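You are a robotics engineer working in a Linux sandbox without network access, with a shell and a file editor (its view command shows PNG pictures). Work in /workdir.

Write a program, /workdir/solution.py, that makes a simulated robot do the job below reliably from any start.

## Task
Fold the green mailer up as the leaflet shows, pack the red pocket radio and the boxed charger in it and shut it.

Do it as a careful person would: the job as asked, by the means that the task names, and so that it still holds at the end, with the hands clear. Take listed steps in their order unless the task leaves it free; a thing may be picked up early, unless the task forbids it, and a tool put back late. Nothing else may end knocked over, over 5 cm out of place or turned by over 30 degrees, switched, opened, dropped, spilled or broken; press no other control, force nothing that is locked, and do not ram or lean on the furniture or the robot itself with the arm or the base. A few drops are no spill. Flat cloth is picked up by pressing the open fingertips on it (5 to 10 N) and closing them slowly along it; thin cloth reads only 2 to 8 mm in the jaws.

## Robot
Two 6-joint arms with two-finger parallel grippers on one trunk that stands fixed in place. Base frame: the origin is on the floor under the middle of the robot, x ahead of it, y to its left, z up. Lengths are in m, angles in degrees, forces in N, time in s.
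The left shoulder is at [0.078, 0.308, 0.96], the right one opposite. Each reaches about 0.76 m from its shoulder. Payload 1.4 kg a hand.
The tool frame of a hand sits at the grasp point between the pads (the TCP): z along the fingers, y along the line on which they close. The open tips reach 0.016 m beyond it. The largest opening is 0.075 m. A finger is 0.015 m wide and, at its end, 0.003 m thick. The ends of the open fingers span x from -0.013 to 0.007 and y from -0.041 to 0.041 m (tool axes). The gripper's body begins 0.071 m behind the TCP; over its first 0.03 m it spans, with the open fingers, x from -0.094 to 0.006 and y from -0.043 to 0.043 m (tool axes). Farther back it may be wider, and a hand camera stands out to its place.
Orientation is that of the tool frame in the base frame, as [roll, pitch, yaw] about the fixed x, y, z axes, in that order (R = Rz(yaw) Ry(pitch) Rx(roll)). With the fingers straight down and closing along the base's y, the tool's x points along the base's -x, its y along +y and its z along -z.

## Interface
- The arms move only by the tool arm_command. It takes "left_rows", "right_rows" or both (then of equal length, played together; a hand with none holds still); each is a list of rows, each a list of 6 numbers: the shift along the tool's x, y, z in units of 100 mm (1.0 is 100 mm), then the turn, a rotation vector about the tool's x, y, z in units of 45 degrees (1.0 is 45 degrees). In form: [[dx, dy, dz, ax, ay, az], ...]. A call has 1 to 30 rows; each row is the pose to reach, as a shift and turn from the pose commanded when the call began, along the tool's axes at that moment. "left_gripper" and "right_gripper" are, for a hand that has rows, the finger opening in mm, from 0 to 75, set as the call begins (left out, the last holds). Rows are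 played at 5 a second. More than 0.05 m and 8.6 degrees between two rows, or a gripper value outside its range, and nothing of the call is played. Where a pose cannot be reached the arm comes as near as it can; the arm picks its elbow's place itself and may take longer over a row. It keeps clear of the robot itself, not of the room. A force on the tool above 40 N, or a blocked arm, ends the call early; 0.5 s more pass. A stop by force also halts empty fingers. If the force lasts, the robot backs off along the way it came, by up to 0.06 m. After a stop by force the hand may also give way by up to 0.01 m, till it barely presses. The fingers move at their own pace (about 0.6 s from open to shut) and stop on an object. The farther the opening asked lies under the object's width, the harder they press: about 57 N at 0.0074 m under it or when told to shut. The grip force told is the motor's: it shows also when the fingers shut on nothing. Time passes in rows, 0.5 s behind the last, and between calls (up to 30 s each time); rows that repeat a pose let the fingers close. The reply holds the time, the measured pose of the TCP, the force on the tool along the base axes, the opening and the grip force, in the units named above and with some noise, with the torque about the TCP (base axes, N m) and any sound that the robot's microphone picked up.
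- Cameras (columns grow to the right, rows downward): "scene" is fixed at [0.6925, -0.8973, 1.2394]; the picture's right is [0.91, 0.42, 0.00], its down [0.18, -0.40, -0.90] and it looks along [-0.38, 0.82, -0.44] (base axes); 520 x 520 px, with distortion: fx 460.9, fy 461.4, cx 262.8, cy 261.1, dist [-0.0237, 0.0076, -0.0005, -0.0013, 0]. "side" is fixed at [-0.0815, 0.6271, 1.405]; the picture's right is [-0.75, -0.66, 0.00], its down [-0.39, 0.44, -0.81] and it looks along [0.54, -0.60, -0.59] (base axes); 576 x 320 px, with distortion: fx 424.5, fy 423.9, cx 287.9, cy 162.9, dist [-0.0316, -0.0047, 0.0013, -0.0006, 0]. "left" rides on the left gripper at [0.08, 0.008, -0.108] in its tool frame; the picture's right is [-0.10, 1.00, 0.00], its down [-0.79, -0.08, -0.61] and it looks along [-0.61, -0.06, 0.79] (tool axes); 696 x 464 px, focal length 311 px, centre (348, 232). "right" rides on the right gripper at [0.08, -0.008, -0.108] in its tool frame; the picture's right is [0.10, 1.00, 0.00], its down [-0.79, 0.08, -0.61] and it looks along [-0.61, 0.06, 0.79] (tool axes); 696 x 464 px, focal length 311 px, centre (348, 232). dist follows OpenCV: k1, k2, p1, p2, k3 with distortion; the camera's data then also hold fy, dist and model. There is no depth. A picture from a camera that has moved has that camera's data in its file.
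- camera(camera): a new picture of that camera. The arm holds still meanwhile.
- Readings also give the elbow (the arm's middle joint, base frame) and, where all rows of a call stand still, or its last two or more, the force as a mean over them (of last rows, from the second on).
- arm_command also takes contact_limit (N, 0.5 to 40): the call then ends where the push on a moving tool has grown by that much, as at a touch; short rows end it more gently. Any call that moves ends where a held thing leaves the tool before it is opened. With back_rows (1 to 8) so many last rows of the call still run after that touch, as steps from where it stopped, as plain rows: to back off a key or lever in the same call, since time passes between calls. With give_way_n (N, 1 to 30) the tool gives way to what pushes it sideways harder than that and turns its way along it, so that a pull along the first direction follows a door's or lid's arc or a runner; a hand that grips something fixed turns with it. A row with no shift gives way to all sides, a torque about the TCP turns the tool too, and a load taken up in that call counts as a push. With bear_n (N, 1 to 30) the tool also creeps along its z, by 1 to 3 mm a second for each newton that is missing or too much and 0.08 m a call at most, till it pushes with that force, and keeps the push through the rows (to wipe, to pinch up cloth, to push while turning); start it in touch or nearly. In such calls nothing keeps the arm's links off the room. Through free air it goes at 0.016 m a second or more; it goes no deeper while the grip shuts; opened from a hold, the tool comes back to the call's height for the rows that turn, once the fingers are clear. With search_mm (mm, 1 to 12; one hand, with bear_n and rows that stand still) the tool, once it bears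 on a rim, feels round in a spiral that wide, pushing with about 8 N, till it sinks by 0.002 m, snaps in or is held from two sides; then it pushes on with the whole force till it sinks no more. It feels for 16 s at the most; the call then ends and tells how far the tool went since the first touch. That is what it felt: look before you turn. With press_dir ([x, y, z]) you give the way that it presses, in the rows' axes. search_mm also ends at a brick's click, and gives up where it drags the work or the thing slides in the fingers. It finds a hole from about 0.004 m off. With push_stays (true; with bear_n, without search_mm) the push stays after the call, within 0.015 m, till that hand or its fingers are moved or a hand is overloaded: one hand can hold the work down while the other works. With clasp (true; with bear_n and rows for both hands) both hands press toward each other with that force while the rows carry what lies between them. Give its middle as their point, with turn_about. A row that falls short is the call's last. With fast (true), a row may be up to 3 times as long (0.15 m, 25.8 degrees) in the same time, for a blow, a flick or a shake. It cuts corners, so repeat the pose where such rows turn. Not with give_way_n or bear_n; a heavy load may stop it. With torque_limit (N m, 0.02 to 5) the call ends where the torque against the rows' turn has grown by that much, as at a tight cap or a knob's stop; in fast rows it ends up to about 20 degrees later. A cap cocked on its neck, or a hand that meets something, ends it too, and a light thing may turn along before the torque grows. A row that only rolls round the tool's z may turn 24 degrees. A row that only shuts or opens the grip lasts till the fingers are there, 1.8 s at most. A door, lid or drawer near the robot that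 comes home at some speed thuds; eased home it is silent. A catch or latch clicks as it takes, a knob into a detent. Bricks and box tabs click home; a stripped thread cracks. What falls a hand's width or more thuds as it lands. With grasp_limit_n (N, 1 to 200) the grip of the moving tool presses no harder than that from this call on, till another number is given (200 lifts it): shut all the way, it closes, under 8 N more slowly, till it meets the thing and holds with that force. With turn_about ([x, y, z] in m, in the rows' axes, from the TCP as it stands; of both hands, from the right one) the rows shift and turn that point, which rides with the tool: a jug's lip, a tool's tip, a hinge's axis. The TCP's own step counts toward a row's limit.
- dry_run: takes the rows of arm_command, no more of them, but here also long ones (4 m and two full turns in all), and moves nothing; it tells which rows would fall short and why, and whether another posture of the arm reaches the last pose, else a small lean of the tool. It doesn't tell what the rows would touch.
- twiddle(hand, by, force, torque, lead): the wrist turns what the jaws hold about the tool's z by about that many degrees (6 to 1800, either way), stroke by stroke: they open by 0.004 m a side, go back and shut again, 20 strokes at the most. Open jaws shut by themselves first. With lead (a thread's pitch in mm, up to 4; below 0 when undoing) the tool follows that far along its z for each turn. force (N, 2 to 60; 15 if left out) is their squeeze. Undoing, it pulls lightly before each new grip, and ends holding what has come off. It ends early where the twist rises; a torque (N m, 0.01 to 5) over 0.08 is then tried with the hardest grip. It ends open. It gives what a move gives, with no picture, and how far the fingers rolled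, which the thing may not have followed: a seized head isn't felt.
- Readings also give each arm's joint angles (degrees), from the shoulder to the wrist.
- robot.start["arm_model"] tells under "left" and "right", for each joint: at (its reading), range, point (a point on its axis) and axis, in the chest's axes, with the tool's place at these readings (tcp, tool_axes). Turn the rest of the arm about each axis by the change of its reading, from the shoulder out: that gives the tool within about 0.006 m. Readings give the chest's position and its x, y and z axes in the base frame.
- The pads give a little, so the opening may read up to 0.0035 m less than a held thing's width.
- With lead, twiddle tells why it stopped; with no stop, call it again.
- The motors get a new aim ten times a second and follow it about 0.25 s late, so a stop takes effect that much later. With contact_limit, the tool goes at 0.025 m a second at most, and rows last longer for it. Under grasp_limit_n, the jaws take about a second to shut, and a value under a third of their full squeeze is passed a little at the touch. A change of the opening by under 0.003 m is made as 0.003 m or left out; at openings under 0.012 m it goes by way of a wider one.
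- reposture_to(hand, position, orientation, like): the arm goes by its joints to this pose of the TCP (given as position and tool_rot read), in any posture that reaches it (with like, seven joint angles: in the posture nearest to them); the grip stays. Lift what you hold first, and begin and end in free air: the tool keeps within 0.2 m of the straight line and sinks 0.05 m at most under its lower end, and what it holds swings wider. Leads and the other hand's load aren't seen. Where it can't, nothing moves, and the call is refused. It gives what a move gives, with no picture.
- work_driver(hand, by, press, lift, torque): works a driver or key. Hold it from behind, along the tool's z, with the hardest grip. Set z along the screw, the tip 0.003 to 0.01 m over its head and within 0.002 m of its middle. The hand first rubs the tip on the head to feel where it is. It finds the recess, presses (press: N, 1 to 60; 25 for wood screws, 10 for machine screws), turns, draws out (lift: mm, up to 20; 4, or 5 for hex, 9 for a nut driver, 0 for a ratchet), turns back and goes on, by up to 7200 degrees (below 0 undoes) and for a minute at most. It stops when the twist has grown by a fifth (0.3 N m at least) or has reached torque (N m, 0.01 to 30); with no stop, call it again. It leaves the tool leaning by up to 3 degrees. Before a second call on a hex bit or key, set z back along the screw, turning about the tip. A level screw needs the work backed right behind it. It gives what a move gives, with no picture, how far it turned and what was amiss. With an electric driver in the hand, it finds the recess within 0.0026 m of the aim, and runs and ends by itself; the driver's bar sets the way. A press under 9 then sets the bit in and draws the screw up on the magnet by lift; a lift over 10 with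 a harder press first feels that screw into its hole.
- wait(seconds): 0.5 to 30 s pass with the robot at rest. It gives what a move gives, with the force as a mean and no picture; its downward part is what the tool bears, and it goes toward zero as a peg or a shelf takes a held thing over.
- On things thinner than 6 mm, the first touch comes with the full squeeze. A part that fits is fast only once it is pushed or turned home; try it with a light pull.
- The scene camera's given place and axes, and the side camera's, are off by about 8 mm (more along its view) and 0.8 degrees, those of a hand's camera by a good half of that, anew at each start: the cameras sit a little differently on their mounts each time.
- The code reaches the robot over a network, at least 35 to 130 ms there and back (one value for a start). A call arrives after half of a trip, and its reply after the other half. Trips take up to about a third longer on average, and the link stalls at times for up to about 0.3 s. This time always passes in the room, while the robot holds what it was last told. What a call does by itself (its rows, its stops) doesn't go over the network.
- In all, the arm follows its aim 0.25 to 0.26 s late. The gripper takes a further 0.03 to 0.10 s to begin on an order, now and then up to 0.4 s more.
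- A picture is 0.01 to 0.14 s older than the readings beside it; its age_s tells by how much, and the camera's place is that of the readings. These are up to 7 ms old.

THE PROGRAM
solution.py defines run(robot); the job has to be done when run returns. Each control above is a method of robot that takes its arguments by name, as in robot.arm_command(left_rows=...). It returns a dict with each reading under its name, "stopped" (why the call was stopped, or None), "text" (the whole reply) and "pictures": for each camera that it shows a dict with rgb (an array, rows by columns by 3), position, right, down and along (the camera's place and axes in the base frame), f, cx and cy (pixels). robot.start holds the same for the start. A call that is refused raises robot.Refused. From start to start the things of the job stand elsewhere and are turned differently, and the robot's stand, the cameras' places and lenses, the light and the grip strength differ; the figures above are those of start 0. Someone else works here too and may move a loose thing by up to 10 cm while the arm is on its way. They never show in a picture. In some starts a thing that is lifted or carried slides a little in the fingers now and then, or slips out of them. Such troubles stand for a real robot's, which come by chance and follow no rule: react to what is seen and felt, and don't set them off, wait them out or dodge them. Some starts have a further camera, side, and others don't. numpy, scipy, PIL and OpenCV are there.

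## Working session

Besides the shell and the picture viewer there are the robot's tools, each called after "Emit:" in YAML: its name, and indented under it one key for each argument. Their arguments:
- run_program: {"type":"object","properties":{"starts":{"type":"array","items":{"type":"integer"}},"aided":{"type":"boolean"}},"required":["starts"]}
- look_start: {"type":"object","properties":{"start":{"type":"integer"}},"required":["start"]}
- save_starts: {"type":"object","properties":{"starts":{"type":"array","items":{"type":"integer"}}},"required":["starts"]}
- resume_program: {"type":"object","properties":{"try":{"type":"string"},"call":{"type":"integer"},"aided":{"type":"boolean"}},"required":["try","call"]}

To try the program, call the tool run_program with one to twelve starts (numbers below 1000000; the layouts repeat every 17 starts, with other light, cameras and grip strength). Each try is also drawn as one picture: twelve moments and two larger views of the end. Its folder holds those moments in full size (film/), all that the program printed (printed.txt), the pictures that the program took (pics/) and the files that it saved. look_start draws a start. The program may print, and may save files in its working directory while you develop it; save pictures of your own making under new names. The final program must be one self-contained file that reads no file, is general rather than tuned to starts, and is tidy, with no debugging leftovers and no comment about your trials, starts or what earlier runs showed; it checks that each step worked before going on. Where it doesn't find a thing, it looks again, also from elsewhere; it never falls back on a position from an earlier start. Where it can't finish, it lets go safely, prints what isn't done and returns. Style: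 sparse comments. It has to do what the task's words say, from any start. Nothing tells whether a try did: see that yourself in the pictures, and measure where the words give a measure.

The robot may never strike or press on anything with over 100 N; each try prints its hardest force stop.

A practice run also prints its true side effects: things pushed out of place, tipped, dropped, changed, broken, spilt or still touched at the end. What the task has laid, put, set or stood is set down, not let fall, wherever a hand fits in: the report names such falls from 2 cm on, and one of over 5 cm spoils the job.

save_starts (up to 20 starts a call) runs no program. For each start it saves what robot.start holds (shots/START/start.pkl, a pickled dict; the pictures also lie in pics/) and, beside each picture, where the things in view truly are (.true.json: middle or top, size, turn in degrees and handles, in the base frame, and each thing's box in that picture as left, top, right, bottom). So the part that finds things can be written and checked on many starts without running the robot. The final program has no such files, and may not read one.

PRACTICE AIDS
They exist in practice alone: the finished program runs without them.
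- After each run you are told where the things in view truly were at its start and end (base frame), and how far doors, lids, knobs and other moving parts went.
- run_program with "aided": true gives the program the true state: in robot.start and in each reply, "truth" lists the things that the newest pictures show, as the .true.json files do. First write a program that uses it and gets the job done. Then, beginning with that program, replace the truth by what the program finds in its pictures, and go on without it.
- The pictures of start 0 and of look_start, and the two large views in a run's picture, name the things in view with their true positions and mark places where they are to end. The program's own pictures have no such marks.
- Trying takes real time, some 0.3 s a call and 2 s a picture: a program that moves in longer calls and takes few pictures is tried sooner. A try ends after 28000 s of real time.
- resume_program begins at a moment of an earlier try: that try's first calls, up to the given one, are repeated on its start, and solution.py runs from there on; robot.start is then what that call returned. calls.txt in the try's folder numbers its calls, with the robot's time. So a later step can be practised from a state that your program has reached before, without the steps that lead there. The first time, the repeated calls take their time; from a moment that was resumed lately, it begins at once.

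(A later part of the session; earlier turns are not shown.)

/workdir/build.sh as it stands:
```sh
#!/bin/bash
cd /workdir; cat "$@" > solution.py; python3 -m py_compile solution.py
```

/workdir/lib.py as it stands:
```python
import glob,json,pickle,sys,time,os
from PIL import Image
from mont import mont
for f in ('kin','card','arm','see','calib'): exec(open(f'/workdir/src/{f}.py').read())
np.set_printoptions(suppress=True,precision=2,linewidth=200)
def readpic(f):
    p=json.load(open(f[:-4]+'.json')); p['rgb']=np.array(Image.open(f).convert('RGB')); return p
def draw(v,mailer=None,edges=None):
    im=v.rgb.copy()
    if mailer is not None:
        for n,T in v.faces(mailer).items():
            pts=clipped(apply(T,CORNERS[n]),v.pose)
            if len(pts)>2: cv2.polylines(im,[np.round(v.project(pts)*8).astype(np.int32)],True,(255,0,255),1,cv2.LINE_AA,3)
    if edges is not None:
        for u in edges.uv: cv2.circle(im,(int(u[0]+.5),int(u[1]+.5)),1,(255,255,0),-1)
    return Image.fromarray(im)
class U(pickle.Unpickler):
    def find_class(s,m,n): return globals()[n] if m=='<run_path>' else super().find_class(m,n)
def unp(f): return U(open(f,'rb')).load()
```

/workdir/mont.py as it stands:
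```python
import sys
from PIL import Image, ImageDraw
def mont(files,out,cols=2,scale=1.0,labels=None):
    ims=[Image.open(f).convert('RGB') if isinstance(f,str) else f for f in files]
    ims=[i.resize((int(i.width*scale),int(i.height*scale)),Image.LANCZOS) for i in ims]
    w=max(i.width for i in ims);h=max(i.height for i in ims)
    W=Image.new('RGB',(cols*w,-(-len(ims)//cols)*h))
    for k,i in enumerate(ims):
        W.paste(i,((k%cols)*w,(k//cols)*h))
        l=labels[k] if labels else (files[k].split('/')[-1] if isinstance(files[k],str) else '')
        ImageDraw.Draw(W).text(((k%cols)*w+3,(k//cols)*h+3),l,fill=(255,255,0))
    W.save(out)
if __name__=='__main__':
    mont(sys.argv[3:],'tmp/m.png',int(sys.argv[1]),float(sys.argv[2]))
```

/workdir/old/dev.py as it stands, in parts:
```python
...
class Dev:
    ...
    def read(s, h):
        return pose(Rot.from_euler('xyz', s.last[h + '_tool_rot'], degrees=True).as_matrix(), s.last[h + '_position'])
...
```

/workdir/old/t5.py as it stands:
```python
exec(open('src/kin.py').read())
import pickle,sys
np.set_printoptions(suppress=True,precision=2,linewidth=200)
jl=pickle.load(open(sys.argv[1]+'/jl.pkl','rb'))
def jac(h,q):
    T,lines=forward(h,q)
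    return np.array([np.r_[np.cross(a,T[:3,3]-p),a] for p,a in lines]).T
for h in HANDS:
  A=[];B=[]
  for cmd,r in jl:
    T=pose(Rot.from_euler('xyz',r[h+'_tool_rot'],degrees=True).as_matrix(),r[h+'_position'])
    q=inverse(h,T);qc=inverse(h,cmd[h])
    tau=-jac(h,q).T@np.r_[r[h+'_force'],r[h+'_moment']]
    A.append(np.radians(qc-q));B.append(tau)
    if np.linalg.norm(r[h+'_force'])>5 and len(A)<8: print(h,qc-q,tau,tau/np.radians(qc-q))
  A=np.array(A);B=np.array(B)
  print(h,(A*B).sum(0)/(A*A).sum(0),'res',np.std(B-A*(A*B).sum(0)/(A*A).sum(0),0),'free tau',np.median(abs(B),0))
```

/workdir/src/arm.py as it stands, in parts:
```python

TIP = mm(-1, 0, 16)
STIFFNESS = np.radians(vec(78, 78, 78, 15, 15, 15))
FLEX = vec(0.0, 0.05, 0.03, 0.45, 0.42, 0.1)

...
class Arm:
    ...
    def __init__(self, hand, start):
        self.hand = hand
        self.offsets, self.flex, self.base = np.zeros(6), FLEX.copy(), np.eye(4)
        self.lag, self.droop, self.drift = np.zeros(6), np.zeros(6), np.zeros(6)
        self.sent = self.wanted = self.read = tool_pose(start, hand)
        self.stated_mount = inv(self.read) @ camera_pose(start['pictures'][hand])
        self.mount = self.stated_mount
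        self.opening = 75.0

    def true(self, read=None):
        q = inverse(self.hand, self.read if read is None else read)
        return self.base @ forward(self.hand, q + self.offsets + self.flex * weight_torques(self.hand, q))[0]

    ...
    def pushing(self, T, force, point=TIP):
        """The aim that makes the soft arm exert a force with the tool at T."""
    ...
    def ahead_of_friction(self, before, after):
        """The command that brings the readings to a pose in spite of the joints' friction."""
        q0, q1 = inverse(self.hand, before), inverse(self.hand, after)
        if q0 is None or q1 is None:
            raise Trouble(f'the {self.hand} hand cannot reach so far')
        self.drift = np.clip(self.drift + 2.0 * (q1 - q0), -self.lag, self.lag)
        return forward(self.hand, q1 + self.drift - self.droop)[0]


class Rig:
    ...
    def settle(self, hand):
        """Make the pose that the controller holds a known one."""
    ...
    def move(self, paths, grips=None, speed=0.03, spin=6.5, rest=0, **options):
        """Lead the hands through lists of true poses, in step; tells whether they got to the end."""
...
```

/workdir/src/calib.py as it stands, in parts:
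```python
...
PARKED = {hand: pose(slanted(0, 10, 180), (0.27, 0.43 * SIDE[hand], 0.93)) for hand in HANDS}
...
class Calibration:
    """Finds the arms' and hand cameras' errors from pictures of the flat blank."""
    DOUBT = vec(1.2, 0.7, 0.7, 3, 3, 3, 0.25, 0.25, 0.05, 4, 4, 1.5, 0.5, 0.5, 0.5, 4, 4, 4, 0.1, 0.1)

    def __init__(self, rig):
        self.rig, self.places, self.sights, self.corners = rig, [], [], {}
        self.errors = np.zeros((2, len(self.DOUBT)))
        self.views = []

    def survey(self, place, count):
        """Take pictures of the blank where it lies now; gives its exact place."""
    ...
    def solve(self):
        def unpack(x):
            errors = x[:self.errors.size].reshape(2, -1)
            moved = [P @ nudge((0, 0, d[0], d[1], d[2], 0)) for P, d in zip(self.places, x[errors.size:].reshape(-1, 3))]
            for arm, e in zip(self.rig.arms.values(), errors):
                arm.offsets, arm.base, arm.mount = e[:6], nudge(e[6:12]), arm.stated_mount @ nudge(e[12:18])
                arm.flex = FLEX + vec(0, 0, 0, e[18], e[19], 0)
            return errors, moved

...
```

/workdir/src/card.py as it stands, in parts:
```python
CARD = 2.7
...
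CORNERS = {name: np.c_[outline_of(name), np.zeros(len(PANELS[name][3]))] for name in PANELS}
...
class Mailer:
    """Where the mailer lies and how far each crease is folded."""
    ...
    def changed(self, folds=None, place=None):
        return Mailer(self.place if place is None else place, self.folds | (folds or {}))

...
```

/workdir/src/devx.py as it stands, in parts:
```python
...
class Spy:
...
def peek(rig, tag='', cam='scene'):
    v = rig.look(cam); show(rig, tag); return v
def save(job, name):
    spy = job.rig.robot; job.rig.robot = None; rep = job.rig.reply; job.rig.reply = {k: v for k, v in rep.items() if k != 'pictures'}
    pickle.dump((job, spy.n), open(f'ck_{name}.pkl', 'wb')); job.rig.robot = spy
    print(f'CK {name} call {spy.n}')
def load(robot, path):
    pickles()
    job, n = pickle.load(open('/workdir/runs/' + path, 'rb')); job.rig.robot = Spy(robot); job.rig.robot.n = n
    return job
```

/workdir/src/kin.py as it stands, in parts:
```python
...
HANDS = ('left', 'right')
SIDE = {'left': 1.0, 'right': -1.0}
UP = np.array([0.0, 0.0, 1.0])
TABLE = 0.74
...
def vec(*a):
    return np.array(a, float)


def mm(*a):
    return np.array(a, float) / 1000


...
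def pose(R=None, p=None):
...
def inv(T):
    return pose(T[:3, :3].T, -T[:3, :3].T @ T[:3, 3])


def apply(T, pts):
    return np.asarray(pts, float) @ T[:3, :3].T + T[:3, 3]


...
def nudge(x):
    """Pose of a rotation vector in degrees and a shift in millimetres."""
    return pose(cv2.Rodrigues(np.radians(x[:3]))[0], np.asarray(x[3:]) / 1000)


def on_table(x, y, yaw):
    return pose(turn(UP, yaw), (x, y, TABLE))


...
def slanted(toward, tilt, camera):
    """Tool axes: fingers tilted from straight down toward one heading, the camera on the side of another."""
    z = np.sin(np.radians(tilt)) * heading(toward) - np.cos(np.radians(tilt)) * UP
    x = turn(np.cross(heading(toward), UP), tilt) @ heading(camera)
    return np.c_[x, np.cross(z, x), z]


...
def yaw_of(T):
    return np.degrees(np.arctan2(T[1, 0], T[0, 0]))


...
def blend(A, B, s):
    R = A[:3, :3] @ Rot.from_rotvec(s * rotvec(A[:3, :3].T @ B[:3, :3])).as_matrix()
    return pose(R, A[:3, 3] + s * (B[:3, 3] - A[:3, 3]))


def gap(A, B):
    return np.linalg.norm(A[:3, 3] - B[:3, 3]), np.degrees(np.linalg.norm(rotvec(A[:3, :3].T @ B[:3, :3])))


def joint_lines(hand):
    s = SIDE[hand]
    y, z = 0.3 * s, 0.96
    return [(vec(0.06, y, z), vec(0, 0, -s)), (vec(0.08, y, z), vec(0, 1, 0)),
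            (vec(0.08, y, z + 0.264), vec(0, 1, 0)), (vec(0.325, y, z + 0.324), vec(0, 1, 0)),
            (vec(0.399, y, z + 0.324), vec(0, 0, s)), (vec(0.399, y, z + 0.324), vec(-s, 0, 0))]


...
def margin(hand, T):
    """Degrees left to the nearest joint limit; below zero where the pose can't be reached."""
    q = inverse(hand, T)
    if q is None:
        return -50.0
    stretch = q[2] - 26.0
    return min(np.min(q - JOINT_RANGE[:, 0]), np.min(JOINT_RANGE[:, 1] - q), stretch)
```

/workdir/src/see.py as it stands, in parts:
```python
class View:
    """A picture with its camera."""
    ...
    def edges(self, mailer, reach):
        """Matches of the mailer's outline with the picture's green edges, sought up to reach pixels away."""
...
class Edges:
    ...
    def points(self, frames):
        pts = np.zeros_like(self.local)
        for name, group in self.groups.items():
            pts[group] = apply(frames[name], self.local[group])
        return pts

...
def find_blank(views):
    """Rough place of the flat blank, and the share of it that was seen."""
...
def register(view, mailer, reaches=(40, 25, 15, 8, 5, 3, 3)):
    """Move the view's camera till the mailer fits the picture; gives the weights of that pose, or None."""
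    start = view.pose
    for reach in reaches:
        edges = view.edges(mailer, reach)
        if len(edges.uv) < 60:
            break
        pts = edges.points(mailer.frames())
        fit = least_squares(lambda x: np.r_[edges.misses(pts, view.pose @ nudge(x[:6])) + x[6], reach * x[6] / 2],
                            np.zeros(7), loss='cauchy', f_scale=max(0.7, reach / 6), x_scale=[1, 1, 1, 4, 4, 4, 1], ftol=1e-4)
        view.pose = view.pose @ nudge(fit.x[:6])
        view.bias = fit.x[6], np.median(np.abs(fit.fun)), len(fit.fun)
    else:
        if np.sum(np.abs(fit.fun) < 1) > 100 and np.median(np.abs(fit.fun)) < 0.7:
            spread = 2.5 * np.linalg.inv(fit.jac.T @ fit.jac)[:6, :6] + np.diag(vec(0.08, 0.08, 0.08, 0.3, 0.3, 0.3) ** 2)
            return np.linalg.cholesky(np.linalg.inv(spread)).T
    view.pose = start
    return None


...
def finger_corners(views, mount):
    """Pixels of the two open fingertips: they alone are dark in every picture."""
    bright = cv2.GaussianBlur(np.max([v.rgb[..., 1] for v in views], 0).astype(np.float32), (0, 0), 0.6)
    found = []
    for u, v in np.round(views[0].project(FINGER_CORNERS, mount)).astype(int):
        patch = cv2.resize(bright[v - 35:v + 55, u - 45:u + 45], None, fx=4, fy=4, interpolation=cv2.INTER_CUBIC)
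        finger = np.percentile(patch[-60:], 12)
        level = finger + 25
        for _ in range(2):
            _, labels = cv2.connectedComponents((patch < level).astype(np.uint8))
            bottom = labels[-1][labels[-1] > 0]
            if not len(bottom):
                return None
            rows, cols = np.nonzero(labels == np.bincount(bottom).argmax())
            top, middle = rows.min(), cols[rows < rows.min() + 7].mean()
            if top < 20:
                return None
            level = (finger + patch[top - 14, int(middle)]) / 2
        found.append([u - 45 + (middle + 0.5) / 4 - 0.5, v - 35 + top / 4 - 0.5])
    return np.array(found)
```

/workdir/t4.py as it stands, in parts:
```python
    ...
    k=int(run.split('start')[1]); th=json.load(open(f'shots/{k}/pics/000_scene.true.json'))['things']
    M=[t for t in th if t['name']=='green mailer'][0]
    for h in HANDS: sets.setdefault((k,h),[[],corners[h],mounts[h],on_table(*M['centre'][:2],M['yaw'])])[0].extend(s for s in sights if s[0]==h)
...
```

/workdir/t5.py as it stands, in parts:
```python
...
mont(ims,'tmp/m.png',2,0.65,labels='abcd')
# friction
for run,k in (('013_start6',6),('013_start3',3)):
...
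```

View /workdir/tmp/m.png

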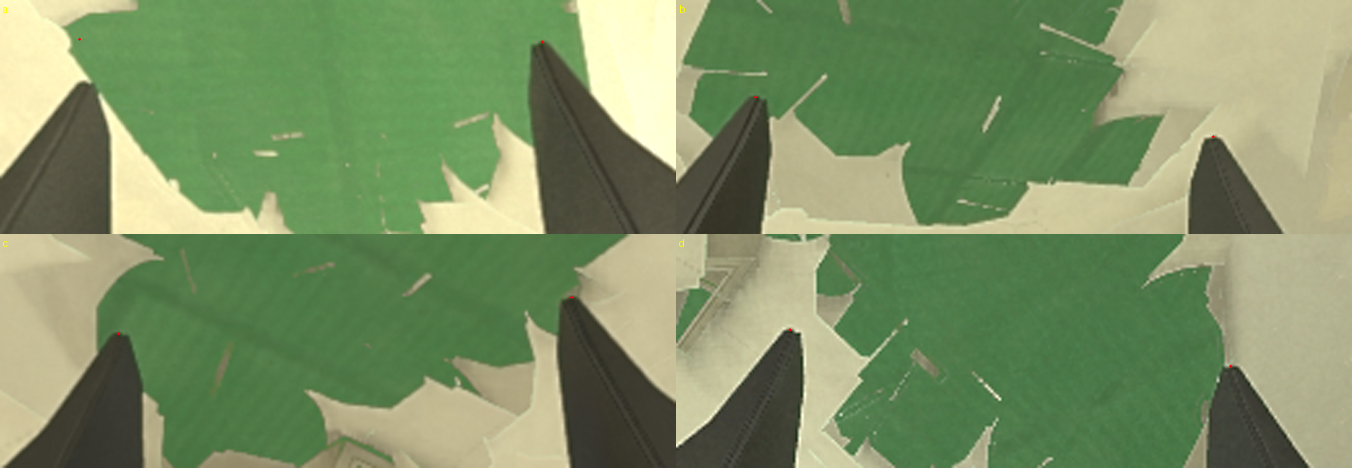

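```bash
cd /workdir; python3 - <<'E'
s=open('src/see.py').read()
a=s.index("        finger = np.percentile(patch[-60:], 12)");b=s.index("        found.append([u - 45")
s=s[:a]+'''        finger, behind = np.percentile(patch[-60:], 12), np.percentile(patch[:140], 25)
        _, labels = cv2.connectedComponents((patch < (finger + behind) / 2).astype(np.uint8))
        bottom = labels[-1][labels[-1] > 0]
        if not len(bottom):
            return None
        rows, cols = np.nonzero(labels == np.bincount(bottom).argmax())
        top, middle = rows.min(), cols[rows < rows.min() + 7].mean()
        if top < 20:
            return None
'''+s[b:]
s=s.replace("        view.bias = fit.x[6], np.median(np.abs(fit.fun)), len(fit.fun)\n","")
open('src/see.py','w').write(s)
s=open('src/calib.py').read()
s=s.replace("DOUBT = vec(1.2, 0.7, 0.7, 3, 3, 3, 0.25, 0.25, 0.05, 4, 4, 1.5, 0.5, 0.5, 0.5, 4, 4, 4, 0.1, 0.1)","DOUBT = vec(1.2, 1, 1, 3, 3, 3, 0.3, 0.6, 0.05, 8, 4, 2.5, 0.5, 0.5, 0.5, 4, 4, 4, 0.1, 0.1)")
s=s.replace("                arm.offsets, arm.base, arm.mount = e[:6], nudge(e[6:12]), arm.stated_mount @ nudge(e[12:18])\n","""                shoulder = pose(p=joint_lines(arm.hand)[0][0])
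                arm.offsets, arm.base = e[:6], shoulder @ nudge(e[6:12]) @ inv(shoulder)
                arm.mount = arm.stated_mount @ nudge(e[12:18])
""")
open('src/calib.py','w').write(s)
s=open('src/arm.py').read()
s=s.replace("FLEX = vec(0.0, 0.05, 0.03, 0.45, 0.42, 0.1)","FLEX = vec(0.03, 0.04, 0.05, 0.35, 0.45, 0.1)\nFRICTION_LAG = vec(0.1, 0.3, 0.3, 0.2, 0.2, 0.2)")
s=s.replace("        self.lag, self.droop, self.drift = np.zeros(6), np.zeros(6), np.zeros(6)\n","        self.drift = np.zeros(6)\n")
s=s.replace("-self.lag, self.lag)","-FRICTION_LAG, FRICTION_LAG)").replace(" + self.drift - self.droop)"," + self.drift)")
s=s.replace("TIP = mm(-1, 0, 16)","TIP = mm(1, 0, 16)")
open('src/arm.py','w').write(s)
import json
for k in range(17):
    th={}
    for c in ('scene','side','left','right'):
        try: th.update({t['name']:t for t in json.load(open(f'shots/{k}/pics/000_{c}.true.json'))['things']})
        except Exception: pass
    print(k,*[f"{n[:5]} {th[n]['centre'][0]:.2f},{th[n]['centre'][1]:.2f},{th[n]['yaw']:.0f};" for n in ('green mailer','red pocket radio','boxed charger','leaflet') if n in th])
E
sed -i 's/^# friction/sys.exit()/' t5.py; python3 t5.py
```

```text
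0 green 0.47,-0.10,-95; red p 0.55,-0.31,49; boxed 0.36,0.16,-160; leafl 0.62,0.31,-86;
1 green 0.38,0.01,-78; red p 0.62,-0.23,-123; boxed 0.41,0.43,91;
2 green 0.35,-0.08,-95; red p 0.43,-0.37,-132; boxed 0.31,0.20,44;
3 green 0.43,0.02,-82; red p 0.43,-0.36,87; boxed 0.35,0.43,-139;
4 green 0.42,0.08,-96; red p 0.55,-0.26,76; boxed 0.52,0.37,39;
5 green 0.39,-0.17,-128; red p 0.47,-0.44,69; boxed 0.43,0.12,74;
6 green 0.55,-0.13,53; red p 0.70,-0.31,-6; boxed 0.51,0.25,159;
7 green 0.31,-0.06,143; red p 0.28,-0.35,-169; boxed 0.29,0.23,105;
8 green 0.35,-0.03,20; red p 0.36,-0.21,-178; boxed 0.28,0.48,-109;
9 green 0.45,0.11,-98; red p 0.50,-0.19,2; boxed 0.43,0.38,170;
10 green 0.45,-0.16,-29; red p 0.55,-0.46,36; boxed 0.39,0.22,-123;
11 green 0.42,-0.03,-69; red p 0.45,-0.30,5; boxed 0.39,0.23,-154; leafl 0.66,0.37,-82;
12 green 0.49,-0.19,123; red p 0.41,-0.46,128; boxed 0.50,0.11,-28; leafl 0.68,0.27,-95;
13 green 0.40,-0.04,150; red p 0.38,-0.46,-123; boxed 0.44,0.33,-108;
14 green 0.42,0.00,-152; red p 0.33,-0.26,49; boxed 0.32,0.42,126;
15 green 0.49,-0.01,162; red p 0.48,-0.43,24; boxed 0.46,0.20,-79; leafl 0.65,0.36,-96;
16 green 0.47,0.01,61; red p 0.58,-0.35,-176; boxed 0.46,0.28,22;
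[[428.1  175.5 ]
 [252.43 191.5 ]]
[[426.21 212.25]
 [250.14 196.75]]
[[439.41 183.75]
 [265.12 197.75]]
[[433.13 210.75]
 [263.3  196.75]]
```

```bash
cd /workdir
cat > src/job.py <<'E'


def bearing_from(hand, point):
    return np.degrees(np.arctan2(point[1] - 0.3 * SIDE[hand], point[0] - 0.06))


def with_tip(R, point, tip=TIP):
    return pose(R, point - R @ tip)


def raised(T, height):
    return pose(p=height * UP) @ T


def pad(opening, side):
    """End of one finger's pad, in tool axes."""
    return mm(1, side * opening / 2, 16)


class Job:
    def __init__(self, robot):
        self.rig = Rig(robot)
        self.arms = self.rig.arms
        self.mailer = None

    def at(self, R, x, y, z, tip=TIP):
        """Tool pose from axes and a fingertip's place (mm) in the mailer's frame."""
        return self.mailer.place @ with_tip(R, mm(x, y, z), tip)

    def leaning(self, hand, R, point, force, tip=TIP):
        return self.arms[hand].pushing(self.at(R, *point, tip), self.mailer.place[:3, :3] @ force, tip)

    def tip_at(self, hand, tip=TIP):
        return 1000 * apply(inv(self.mailer.place) @ self.arms[hand].true(), tip)

    def pin(self, hand, R, x, y, force=12.0, opening=0, above=90):
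        """Hold the card down on the table."""
        self.rig.move({hand: self.at(R, x, y, above)}, {hand: opening})
        self.rig.move({hand: [self.at(R, x, y, 10), self.at(R, x, y, 3), self.at(R, x, y, 0),
                              self.leaning(hand, R, (x, y, CARD), -force * UP)]}, speed=0.02, spin=4, rest=1)

    def unpin(self, hand, height=0.08):
        T = self.arms[hand].true()
        self.rig.move({hand: [T, raised(T, 0.008), raised(T, height)]}, speed=0.02, spin=4)

    def slide(self, goal, spots, force=7.0):
        """Drag the blank to a goal under two fingertips."""
        middle = pose(p=np.mean(list(spots.values()), 0))
        way = [blend(self.mailer.place @ middle, goal @ middle, s) @ inv(middle) for s in np.linspace(0, 1, 9)]
        down, along, R = {}, {}, {}
        for hand, spot in spots.items():
            toward = bearing_from(hand, apply(way[4], spot))
            R[hand] = slanted(toward, 28, toward + 180)
            poses = [with_tip(R[hand], apply(P, spot)) for P in way]
            down[hand] = [raised(poses[0], h) for h in (0.08, 0.01, 0.002, -0.002)]
            along[hand] = [self.arms[hand].pushing(T, -force * UP) for T in poses]
        self.rig.move({hand: path[0] for hand, path in down.items()}, dict.fromkeys(spots, 0))
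        self.rig.move({hand: down[hand][1:] + along[hand][:1] for hand in spots}, speed=0.02, spin=4, rest=1)
        self.rig.move(along, speed=0.012, spin=4, rest=1)
        ends = {hand: self.arms[hand].true() for hand in spots}
        self.rig.move({hand: [T, raised(T, 0.008), raised(T, 0.09)] for hand, T in ends.items()}, speed=0.02, spin=4)
        self.mailer = self.mailer.changed(place=goal)
E
cat >> src/see.py <<'E'


def refine(mailer, views, creases=(), reaches=(24, 12, 6, 3, 3)):
    """Fit the mailer's place and the named creases to the pictures' edges."""
    def tried(x):
        return mailer.changed({name: mailer.folds[name] + d for name, d in zip(creases, x[3:])},
                              mailer.place @ nudge((0, 0, x[0], x[1], x[2], 0)))

    def misses(x):
        frames = tried(x).frames()
        return np.concatenate([e.misses(e.points(frames)) for e in found] + [x * 0.02 * reach])

    for reach in reaches:
        found = [view.edges(mailer, reach) for view in views]
        fit = least_squares(misses, np.zeros(3 + len(creases)), loss='cauchy', f_scale=max(1.0, reach / 5), ftol=1e-3)
        mailer = tried(fit.x)
    return mailer, int(np.sum(np.abs(fit.fun) < 1.5))
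E
cat >> src/devx.py <<'E'
BALLS = np.array([(0, 0, 8, 8), (-8, 0, -20, 19), (-18, 0, -45, 27), (-55, 0, -58, 27), (-20, 0, -86, 43), (-68, 0, -86, 43), (-44, 0, -130, 36), (-44, 0, -170, 38), (-44, 0, -210, 38), (45, 0, -110, 22), (88, 0, -117, 29)]) / 1000
def cloud(w):
    P = []
    for z in np.arange(-71, -4, 6.):
        x0 = np.interp(z, [-71, -60, -20, 0, 16], [-90, -80, -29, -13, -5]); t = np.interp(z, [-60, -20, 0, 16], [26, 10, 5.5, 3])
        for s in (1, -1):
            P += [(x, s * (w / 2 + y), z) for x in np.linspace(x0, 7, 5) for y in (0, t)]
    P += [(x, y, z) for x in np.linspace(-94, 6, 7) for y in np.linspace(-43, 43, 6) for z in (-71, -86, -101)]
    P += [(-44 + 32 * np.cos(a), 32 * np.sin(a), z) for a in np.arange(0, 6.2, .7) for z in np.arange(-110, -230, -15)]
    P += [(x, y, z) for x in (20, 40) for y in (-15, 15) for z in (-100, -125)]
    P += [(x, y, z) for x in (62, 85, 106) for y in (-24, 0, 24) for z in (-96, -118, -140)]
    return np.array(P) / 1000
def card_gap(m, pts):
    out = {}
    for n, T in m.frames().items():
        q = apply(inv(T), pts); near = np.abs(q[:, 2]) < 0.03; c = (CORNERS[n][:, :2] * 1000).astype(np.float32)
        d = [np.hypot(max(0, -cv2.pointPolygonTest(c, (float(p[0] * 1000), float(p[1] * 1000)), True)), p[2] * 1000) for p in q[near]]
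        if d: out[n] = min(d) - 1.35
    return out
class Fake:
    """offline stand-in that goes where it is told, and reports tight spots"""
    Refused = RuntimeError
    def __init__(s, job):
        s.job = job; s.start = job.rig.reply; s.T = {h: job.arms[h].sent for h in HANDS}; s.n = 0; s.fresh = []; s.truth = {}
    def reply(s):
        r = dict(s.start); r['stopped'] = None
        for h in HANDS:
            r[h + '_position'] = s.T[h][:3, 3]; r[h + '_tool_rot'] = Rot.from_matrix(s.T[h][:3, :3]).as_euler('xyz', degrees=True); r[h + '_grip_width'] = s.job.arms[h].opening / 1000
        return r
    def arm_command(s, **kw):
        s.n += 1; B = dict(s.T); worst = {}
        def low(k, v, lim):
            if v < lim: worst[k] = min(worst.get(k, 1e9), round(float(v)))
        for i in range(len(kw.get('left_rows') or kw['right_rows'])):
            true = {}
            for h in HANDS:
                a = s.job.arms[h]
                if h + '_rows' in kw:
                    r = np.array(kw[h + '_rows'][i]); T = B[h] @ pose(Rot.from_rotvec(np.radians(45 * r[3:])).as_matrix(), r[:3] / 10)
                    d, g = gap(s.T[h], T); k = 3 if kw.get('fast') else 1
                    if d > 0.05 * k or g > 8.6 * k: print('ROW TOO LONG', s.n, h, d, g)
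                    s.T[h] = T; low(h[0] + 'joint', margin(h, T), 4)
                T = a.true(s.T[h]); tip = apply(T, TIP)[2] - TABLE
                if tip < 0: T = raised(T, -tip)
                true[h] = T; P = apply(T, cloud(a.opening))
                if h + '_rows' in kw:
                    if tip > -0.004: low(h[0] + 'table', (P[P[:, 2] > -1][120:, 2].min() - TABLE) * 1000, 8)
                    m = (P[:, 2] > .83) & (P[:, 2] < .94)
                    if m.any(): low(h[0] + 'beam', (P[m, 0].min() - .13) * 1000, 20)
                    if getattr(s, 'card', 0) and tip > -0.004:
                        for n, v in card_gap(s.job.mailer, P).items(): low(h[0] + ':' + n, v, 4)
            from scipy.spatial import cKDTree
            low('hands', cKDTree(apply(true['left'], cloud(s.job.arms['left'].opening))).query(apply(true['right'], cloud(s.job.arms['right'].opening)))[0].min() * 1000, 20)
        if worst: print(f'  #{s.n}', worst)
        return s.reply()
    def wait(s, **kw): s.n += 1; return s.reply()
def offline(job):
    job.rig.robot = Fake(job); job.rig.look = lambda c: None
    return job
def tips(job, tag='', hand=None, tip=None):
    for h in ([hand] if hand else HANDS):
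        t = TIP if tip is None else tip; a = job.arms[h]; Mi = inv(job.mailer.place); r = job.rig.reply
        p = job.tip_at(h, t); w = 1000 * apply(Mi @ a.true(a.wanted), t)
        print(f'  #{job.rig.robot.n} {tag} {h[0]}', p, 'lag', w - p, 'F', Mi[:3, :3] @ np.array(r.get(h + '_mean force', r[h + '_force'])), 'w', round(r[h + '_grip_width'] * 1000))
def begin(robot, count=5):
    job = Job(Spy(robot))
    for h in HANDS: job.rig.settle(h)
    job.rig.move(PARKED)
    place, share = find_blank([View(robot.start['pictures'][c], c) for c in ('scene', 'left', 'right')])
    job.cal = Calibration(job.rig); job.mailer = Mailer(job.cal.survey(place, count))
    print('blank', job.mailer.place[:2, 3] * 1000, round(yaw_of(job.mailer.place), 1), 'rms', np.sqrt(np.mean(job.cal.fit.fun[40:] ** 2)).round(2))
    return job
E
cat > src/x2.py <<'E'
def run(robot):
    job = begin(robot); save(job, 'cal')
    goal = on_table(0.365, -0.02, 180)
    job.slide(goal, {'left': mm(20, -70, CARD), 'right': mm(-20, 130, CARD)})
    job.rig.move(PARKED); peek(job.rig, 'slid')
    job.mailer = Mailer(job.cal.survey(goal, 2))
    print('blank', job.mailer.place[:2, 3] * 1000, round(yaw_of(job.mailer.place), 1), 'rms', np.sqrt(np.mean(job.cal.fit.fun[40:] ** 2)).round(2))
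    save(job, 'A')
E
./build.sh src/{kin,card,arm,see,calib,job,devx,x2}.py; sed -i "s/'calib')/'calib','job','devx')/" lib.py
```

```text
(no output)
```

Emit:
run_program:
  starts: [13]
  aided: true

```text
start 13: the program ran to its end; ended at 92 s after 41 calls; force stops 0; side effects: none; picture: runs/014_start13/film.png
truly, at the start (base frame, m): green mailer middle [0.395, -0.043, 0.741], turned 150.0 degrees; red pocket radio middle [0.375, -0.462, 0.749], turned -123.0 degrees; green mailer inside top [0.393, -0.046, 0.743], turned 150.0 degrees; boxed charger middle [0.438, 0.331, 0.748], turned -108.0 degrees; green mailer right front ear middle [0.338, 0.082, 0.741], turned to -0.0 degrees (shut 90.0, open 0.0); green mailer right wall top middle [0.261, 0.035, 0.741], turned to -0.0 degrees (shut 90.0, open 0.0); green mailer right outer wall middle [0.289, 0.019, 0.741], turned to -0.0 degrees (shut 90.0, open 0.0); green mailer right inner wall middle [0.234, 0.051, 0.741], turned to -0.0 degrees (shut 90.0, open 0.0); green mailer front wall middle [0.436, 0.026, 0.741], turned to 0.0 degrees (shut 90.0, open 0.0); green mailer right back ear middle [0.258, -0.054, 0.741], turned to 0.0 degrees (shut 90.0, open 0.0); green mailer lid middle [0.314, -0.18, 0.741], turned to -0.0 degrees (shut 90.0, open 0.0); green mailer back wall middle [0.354, -0.112, 0.741], turned to -0.0 degrees (shut 90.0, open 0.0); green mailer right lid wing middle [0.225, -0.129, 0.741], turned to 0.0 degrees (shut 90.0, open 0.0); green mailer tuck flap middle [0.276, -0.245, 0.741], turned to -0.0 degrees (shut 90.0, open 0.0); green mailer left lid wing middle [0.403, -0.233, 0.741], turned to 0.0 degrees (shut 90.0, open 0.0); green mailer left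 back ear middle [0.452, -0.168, 0.741], turned to 0.0 degrees (shut 90.0, open 0.0)
truly, at the end (base frame, m): green mailer middle [0.393, -0.038, 0.742], turned 152.0 degrees; red pocket radio middle [0.375, -0.462, 0.749], turned -123.0 degrees; green mailer inside top [0.391, -0.041, 0.743], turned 152.0 degrees; boxed charger middle [0.438, 0.331, 0.748], turned -108.0 degrees; green mailer tuck flap middle [0.282, -0.245, 0.742], turned to 0.0 degrees (shut 90.0, open 0.0); green mailer left lid wing middle [0.409, -0.227, 0.742], turned to 0.1 degrees (shut 90.0, open 0.0); green mailer lid middle [0.318, -0.178, 0.742], turned to 0.0 degrees (shut 90.0, open 0.0); green mailer right lid wing middle [0.227, -0.13, 0.742], turned to 0.1 degrees (shut 90.0, open 0.0); leaflet middle [0.624, 0.35, 0.873], turned -90.0 degrees; green mailer left back ear middle [0.455, -0.161, 0.742], turned to 0.1 degrees (shut 90.0, open 0.0); green mailer back wall middle [0.355, -0.109, 0.742], turned to -0.0 degrees (shut 90.0, open 0.0); green mailer right front ear middle [0.331, 0.085, 0.742], turned to 0.0 degrees (shut 90.0, open 0.0); green mailer right back ear middle [0.257, -0.055, 0.742], turned to 0.0 degrees (shut 90.0, open 0.0); green mailer right inner wall middle [0.229, 0.05, 0.742], turned to -0.0 degrees (shut 90.0, open 0.0); green mailer right wall top middle [0.256, 0.035, 0.742], turned to -0.0 degrees (shut 90.0, open 0.0)
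truly, parts that move: green mailer right front ear turns from 90 (shut) to 0 (open) degrees: -0 at the start, -0 to -0 on the way, 0 at the end; green mailer right wall top turns from 90 (shut) to 0 (open) degrees: -0 at the start, -0 to -0 on the way, -0 at the end; green mailer right outer wall turns from 90 (shut) to 0 (open) degrees: -0 at the start, -0 to -0 on the way, 0 at the end; green mailer right inner wall turns from 90 (shut) to 0 (open) degrees: -0 at the start, -0 to -0 on the way, -0 at the end; green mailer front wall turns from 90 (shut) to 0 (open) degrees: 0 at the start, 0 to 0 on the way, 0 at the end; green mailer right back ear turns from 90 (shut) to 0 (open) degrees: 0 at the start, 0 to 0 on the way, 0 at the end; green mailer lid turns from 90 (shut) to 0 (open) degrees: -0 at the start, -0 to -0 on the way, 0 at the end; green mailer back wall turns from 90 (shut) to 0 (open) degrees: -0 at the start, -0 to -0 on the way, -0 at the end
blank [395.7 -42.1] 150.0 rms 0.77
CK cal call 25
  #31 slid M[0.393, -0.038, 0.742] y152.0 t0
blank [393.3 -36.2] 152.3 rms 0.8
CK A call 41
```

View /workdir/runs/014_start13/film.png

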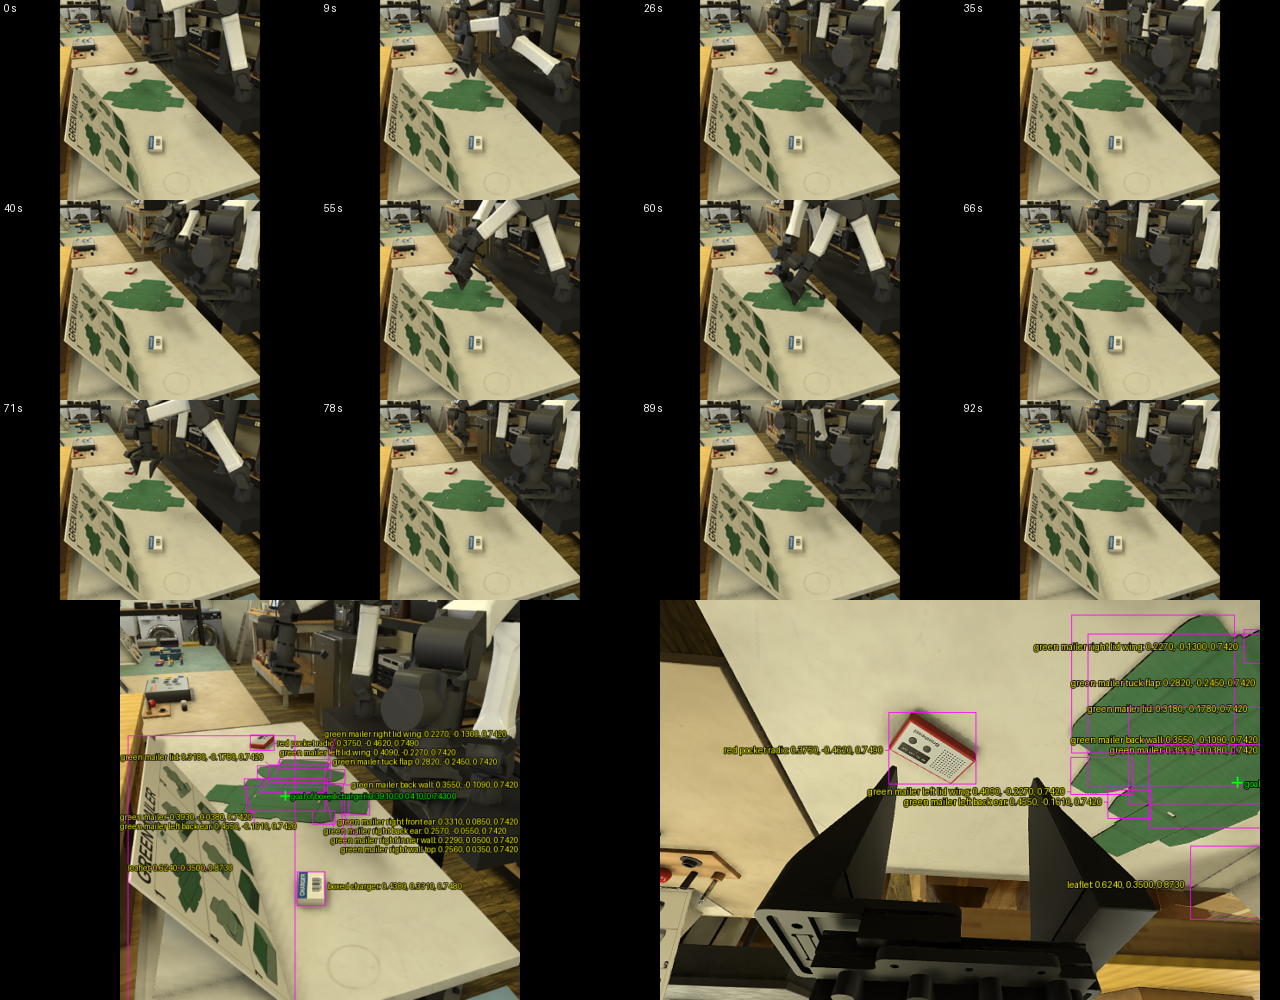

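```bash
cd /workdir; cat > src/x3.py <<'E'
def run(robot):
    job = load(robot, '014_start13/ck_A.pkl'); rig = job.rig; h = 'right'
    for tilt, cam, w, N, y0 in ((0, 180, 0, 10, 130), (28, 180, 0, 16, 130), (0, 180, 50, 10, 130), (0, 180, 0, 8, 330)):
        print('tilt', tilt, 'w', w, 'N', N)
        P = job.mailer.place; R = P[:3, :3].T @ slanted(20, tilt, cam + 20)
        job.pin(h, R, 0, y0, N, w); tips(job, 'pin', h)
        for d in (-15, -30, -45, -10, 10):
            rig.move({h: job.leaning(h, R, (d, y0, CARD), -N * UP)}, speed=0.008, rest=2); tips(job, str(d), h)
            if d in (-45, 10) and y0 < 300: peek(rig)
        job.unpin(h)
E
./build.sh src/{kin,card,arm,see,calib,job,devx,x3}.py
cat > dry.py <<'E'
# offline dry run of solution.py from its checkpoint
import sys
exec(open('solution.py').read())
class U(pickle.Unpickler):
    def find_class(s,m,n): return globals()[n] if m=='<run_path>' else super().find_class(m,n)
def load(robot,path):
    job,n=U(open('/workdir/runs/'+path,'rb')).load(); offline(job); job.rig.robot.n=n; job.rig.robot.card=len(sys.argv)>1; return job
def peek(*a,**k): pass
def tips(*a,**k): pass
def save(*a,**k): pass
DRY=True
run(None)
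E
python3 dry.py
```

```text
tilt 0 w 0 N 10
tilt 28 w 0 N 16
  #51 {'rbeam': 2}
  #52 {'rbeam': 12}
  #55 {'rbeam': 12}
  #56 {'rbeam': -4}
  #57 {'rbeam': -4}
tilt 0 w 50 N 10
tilt 0 w 0 N 8
  #66 {'rbeam': 12}
  #67 {'rbeam': 0}
  #68 {'rbeam': 9}
  #71 {'rbeam': 9}
  #72 {'rbeam': -8}
  #73 {'rbeam': -9}
```

Emit:
resume_program:
  try: "014_start13"
  call: 41
  aided: true

```text
start 13: the program ran to its end; ended at 149 s after 38 calls; force stops 0; side effects: none; picture: runs/015_start13/film.png
truly, at the start (base frame, m): green mailer middle [0.395, -0.043, 0.741], turned 150.0 degrees; red pocket radio middle [0.375, -0.462, 0.749], turned -123.0 degrees; green mailer inside top [0.393, -0.046, 0.743], turned 150.0 degrees; boxed charger middle [0.438, 0.331, 0.748], turned -108.0 degrees; green mailer right front ear middle [0.338, 0.082, 0.741], turned to -0.0 degrees (shut 90.0, open 0.0); green mailer right wall top middle [0.261, 0.035, 0.741], turned to -0.0 degrees (shut 90.0, open 0.0); green mailer right outer wall middle [0.289, 0.019, 0.741], turned to -0.0 degrees (shut 90.0, open 0.0); green mailer right inner wall middle [0.234, 0.051, 0.741], turned to -0.0 degrees (shut 90.0, open 0.0); green mailer front wall middle [0.436, 0.026, 0.741], turned to 0.0 degrees (shut 90.0, open 0.0); green mailer right back ear middle [0.258, -0.054, 0.741], turned to 0.0 degrees (shut 90.0, open 0.0); green mailer lid middle [0.314, -0.18, 0.741], turned to -0.0 degrees (shut 90.0, open 0.0); green mailer back wall middle [0.354, -0.112, 0.741], turned to -0.0 degrees (shut 90.0, open 0.0); green mailer right lid wing middle [0.225, -0.129, 0.741], turned to 0.0 degrees (shut 90.0, open 0.0); green mailer tuck flap middle [0.276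, -0.245, 0.741], turned to -0.0 degrees (shut 90.0, open 0.0); green mailer left lid wing middle [0.403, -0.233, 0.741], turned to 0.0 degrees (shut 90.0, open 0.0); green mailer left back ear middle [0.452, -0.168, 0.741], turned to 0.0 degrees (shut 90.0, open 0.0)
truly, at the end (base frame, m): green mailer middle [0.399, -0.042, 0.742], turned 152.0 degrees; red pocket radio middle [0.375, -0.462, 0.749], turned -123.0 degrees; green mailer inside top [0.398, -0.045, 0.743], turned 152.0 degrees; boxed charger middle [0.438, 0.331, 0.748], turned -108.0 degrees; green mailer tuck flap middle [0.288, -0.248, 0.742], turned to 0.0 degrees (shut 90.0, open 0.0); green mailer lid middle [0.323, -0.182, 0.741], turned to 0.0 degrees (shut 90.0, open 0.0); green mailer left lid wing middle [0.414, -0.231, 0.742], turned to 0.1 degrees (shut 90.0, open 0.0); green mailer right lid wing middle [0.233, -0.133, 0.742], turned to 0.1 degrees (shut 90.0, open 0.0); green mailer back wall middle [0.361, -0.113, 0.742], turned to -0.0 degrees (shut 90.0, open 0.0); green mailer left back ear middle [0.461, -0.165, 0.742], turned to 0.1 degrees (shut 90.0, open 0.0); green mailer right back ear middle [0.263, -0.058, 0.742], turned to 0.1 degrees (shut 90.0, open 0.0); green mailer left outer wall middle [0.507, -0.1, 0.742], turned to 0.0 degrees (shut 90.0, open 0.0); green mailer left wall top middle [0.536, -0.116, 0.742], turned to -0.0 degrees (shut 90.0, open 0.0); green mailer left inner wall middle [0.563, -0.131, 0.742], turned to -0.0 degrees (shut 90.0, open 0.0); green mailer right outer wall middle [0.292, 0.016, 0.742], turned to 0.0 degrees (shut 90.0, open 0.0); leaflet middle [0.624, 0.35, 0.873], turned -90.0 degrees
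truly, parts that move: green mailer right front ear turns from 90 (shut) to 0 (open) degrees: -0 at the start, -0 to -0 on the way, 0 at the end; green mailer right wall top turns from 90 (shut) to 0 (open) degrees: -0 at the start, -0 to -0 on the way, -0 at the end; green mailer right outer wall turns from 90 (shut) to 0 (open) degrees: -0 at the start, -0 to -0 on the way, 0 at the end; green mailer right inner wall turns from 90 (shut) to 0 (open) degrees: -0 at the start, -0 to -0 on the way, -0 at the end; green mailer front wall turns from 90 (shut) to 0 (open) degrees: 0 at the start, 0 to 0 on the way, 0 at the end; green mailer right back ear turns from 90 (shut) to 0 (open) degrees: 0 at the start, 0 to 0.1 on the way, 0.1 at the end; green mailer lid turns from 90 (shut) to 0 (open) degrees: -0 at the start, -0 to -0 on the way, 0 at the end; green mailer back wall turns from 90 (shut) to 0 (open) degrees: -0 at the start, -0 to -0 on the way, -0 at the end
  2.3] lag [-10.4   5.3 -16. ] F [ 4.3  0.1 10.8] w 0
  #45 -30 r [ -5.5 133.7   2.5] lag [-19.4   3.9 -17. ] F [ 5.7  0.3 10. ] w 0
  #46 -45 r [-13.9 135.8   2.5] lag [-25.3   1.9 -18. ] F [ 5.6  0.4 10.3] w 0
  #47  M[0.402, -0.047, 0.742] y152.0 t0
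  #48 -10 r [-10.4 134.4   2.5] lag [  4.7   3.2 -15.9] F [-2.2 -1.2  9.3] w 0
  #49 10 r [ -6.5 132.9   2.6] lag [ 19.9   4.7 -14.9] F [-5.2 -0.5  8.8] w 0
  #50  M[0.4, -0.044, 0.742] y152.0 t0
tilt 28 w 0 N 16
  #53 right hand out of reach, approached as far as the arm can: row 10 (row 10: the arm would meet the robot's body; short by 0.014 m and 3.0 degrees)
  #53 pin r [  0.3 131.3   5. ] lag [ 32.1  48.  -31.4] F [ 2.   2.9 15.3] w 0
  #54 -15 r [ -1.4 131.7   4.9] lag [ 21.3  47.1 -32.6] F [ 5.2  3.9 18.6] w 0
  #55 -30 r [ -2.2 131.7   4.4] lag [  9.4  46.5 -33.6] F [ 6.8  3.3 19.8] w 0
  #56 -45 r [ -2.9 131.6   4.3] lag [ -2.7  46.  -34.9] F [ 8.5  4.4 24.7] w 0
  #57  M[0.402, -0.043, 0.742] y152.0 t0
  #58 -10 r [ -1.3 131.4   4.9] lag [ 25.4  47.6 -32.3] F [ 2.5  2.7 19. ] w 0
  #59 right hand out of reach, approached as far as the arm can: row 3 (row 3: the arm would meet the robot's body; short by 0.006 m and 0.0 degrees)
  #59 10 r [  0.7 130.7   5.2] lag [ 40.   49.  -30.9] F [ 0.   0.8 11.1] w 0
  #60  M[0.402, -0.043, 0.742] y152.0 t0
tilt 0 w 50 N 10
  #63 pin r [-16.3 116.8   4.3] lag [ 20.1  20.8 -17.2] F [0.5 0.1 0.9] w 50
  #64 -15 r [-31.8 116.3   4.6] lag [ 21.3  21.3 -18.2] F [2.1 2.  1. ] w 50
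  #65 -30 r [-45.9 115.6   4.2] lag [ 21.   22.1 -18.8] F [1.7 1.3 0.5] w 50
  #66 -45 r [-60.5 115.5   3.9] lag [ 21.4  22.2 -19.4] F [2.3 2.4 0.9] w 50
  #67  M[0.402, -0.043, 0.742] y152.0 t0
  #68 -10 r [-27.5 116.1   4. ] lag [ 21.8  21.5 -17.3] F [-1.3 -1.4 -0.7] w 50
  #69 10 r [ -8.3 115.7   3.4] lag [ 21.7  21.8 -15.7] F [-1.9 -1.7 -0.5] w 50
  #70  M[0.399, -0.042, 0.742] y152.0 t0
tilt 0 w 0 N 8
  #73 pin r [-19.  309.7   1.4] lag [21.3 19.4 -3.6] F [0.4 0.7 5.6] w 0
  #74 -15 r [-20.3 310.8   1.1] lag [ 8.3 18.4 -3.9] F [3.7 0.2 4.6] w 0
  #75 -30 r [-21.1 311.6   1. ] lag [-5.3 17.6 -4.5] F [ 5.4 -0.3  4. ] w 0
  #76 -45 r [-35.1 312.5   1. ] lag [-5.7 16.8 -5.2] F [5.7 0.2 3.8] w 0
  #77 -10 r [-32.9 310.4   1.5] lag [25.7 18.7 -4.1] F [-3.   1.3  2.2] w 0
  #78 right hand out of reach, approached as far as the arm can: row 3 (row 3: the arm would meet the robot's body; short by 0.006 m and 0.0 degrees)
  #78 10 r [-31.  309.5   1.7] lag [42.9 19.5 -3.5] F [-2.4  1.3  2.1] w 0
```

```bash
cd /workdir; cat > src/x3.py <<'E'
def run(robot):
    job = load(robot, '014_start13/ck_A.pkl'); rig = job.rig; h = 'right'
    for tilt, cam, w, N in ((28, 180, 0, 8), (28, 90, 0, 8), (12, 180, 0, 8), (20, 180, 40, 8)):
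        print('tilt', tilt, 'cam', cam, 'w', w, 'N', N)
        P = job.mailer.place; R = P[:3, :3].T @ slanted(40, tilt, cam + 40 + (180 if cam == 90 else 0))
        job.pin(h, R, 0, 50, N, w)
        for d, s in ((30, 1), (-10, -1)):
            F = vec(0.55 * N * s, 0, -N); x0 = job.tip_at(h)[0]
            rig.move({h: [job.leaning(h, R, (x0, 50, CARD), F), job.leaning(h, R, (d, 50, CARD), F)]}, speed=0.008, rest=2); tips(job, str(d), h); peek(rig)
        job.unpin(h)
E
./build.sh src/{kin,card,arm,see,calib,job,devx,x3}.py; python3 dry.py; head -5 runs/015_start13/printed.txt
```

```text
tilt 28 cam 180 w 0 N 8
tilt 28 cam 90 w 0 N 8
tilt 12 cam 180 w 0 N 8
tilt 20 cam 180 w 40 N 8
tilt 0 w 0 N 10
  #43 pin r [  1.5 131.8   2.2] lag [  2.3   5.7 -15. ] F [ 1.1  0.7 13.2] w 0
  #44 -15 r [ -0.  132.3   2.3] lag [-10.4   5.3 -16. ] F [ 4.3  0.1 10.8] w 0
  #45 -30 r [ -5.5 133.7   2.5] lag [-19.4   3.9 -17. ] F [ 5.7  0.3 10. ] w 0
  #46 -45 r [-13.9 135.8   2.5] lag [-25.3   1.9 -18. ] F [ 5.6  0.4 10.3] w 0
```

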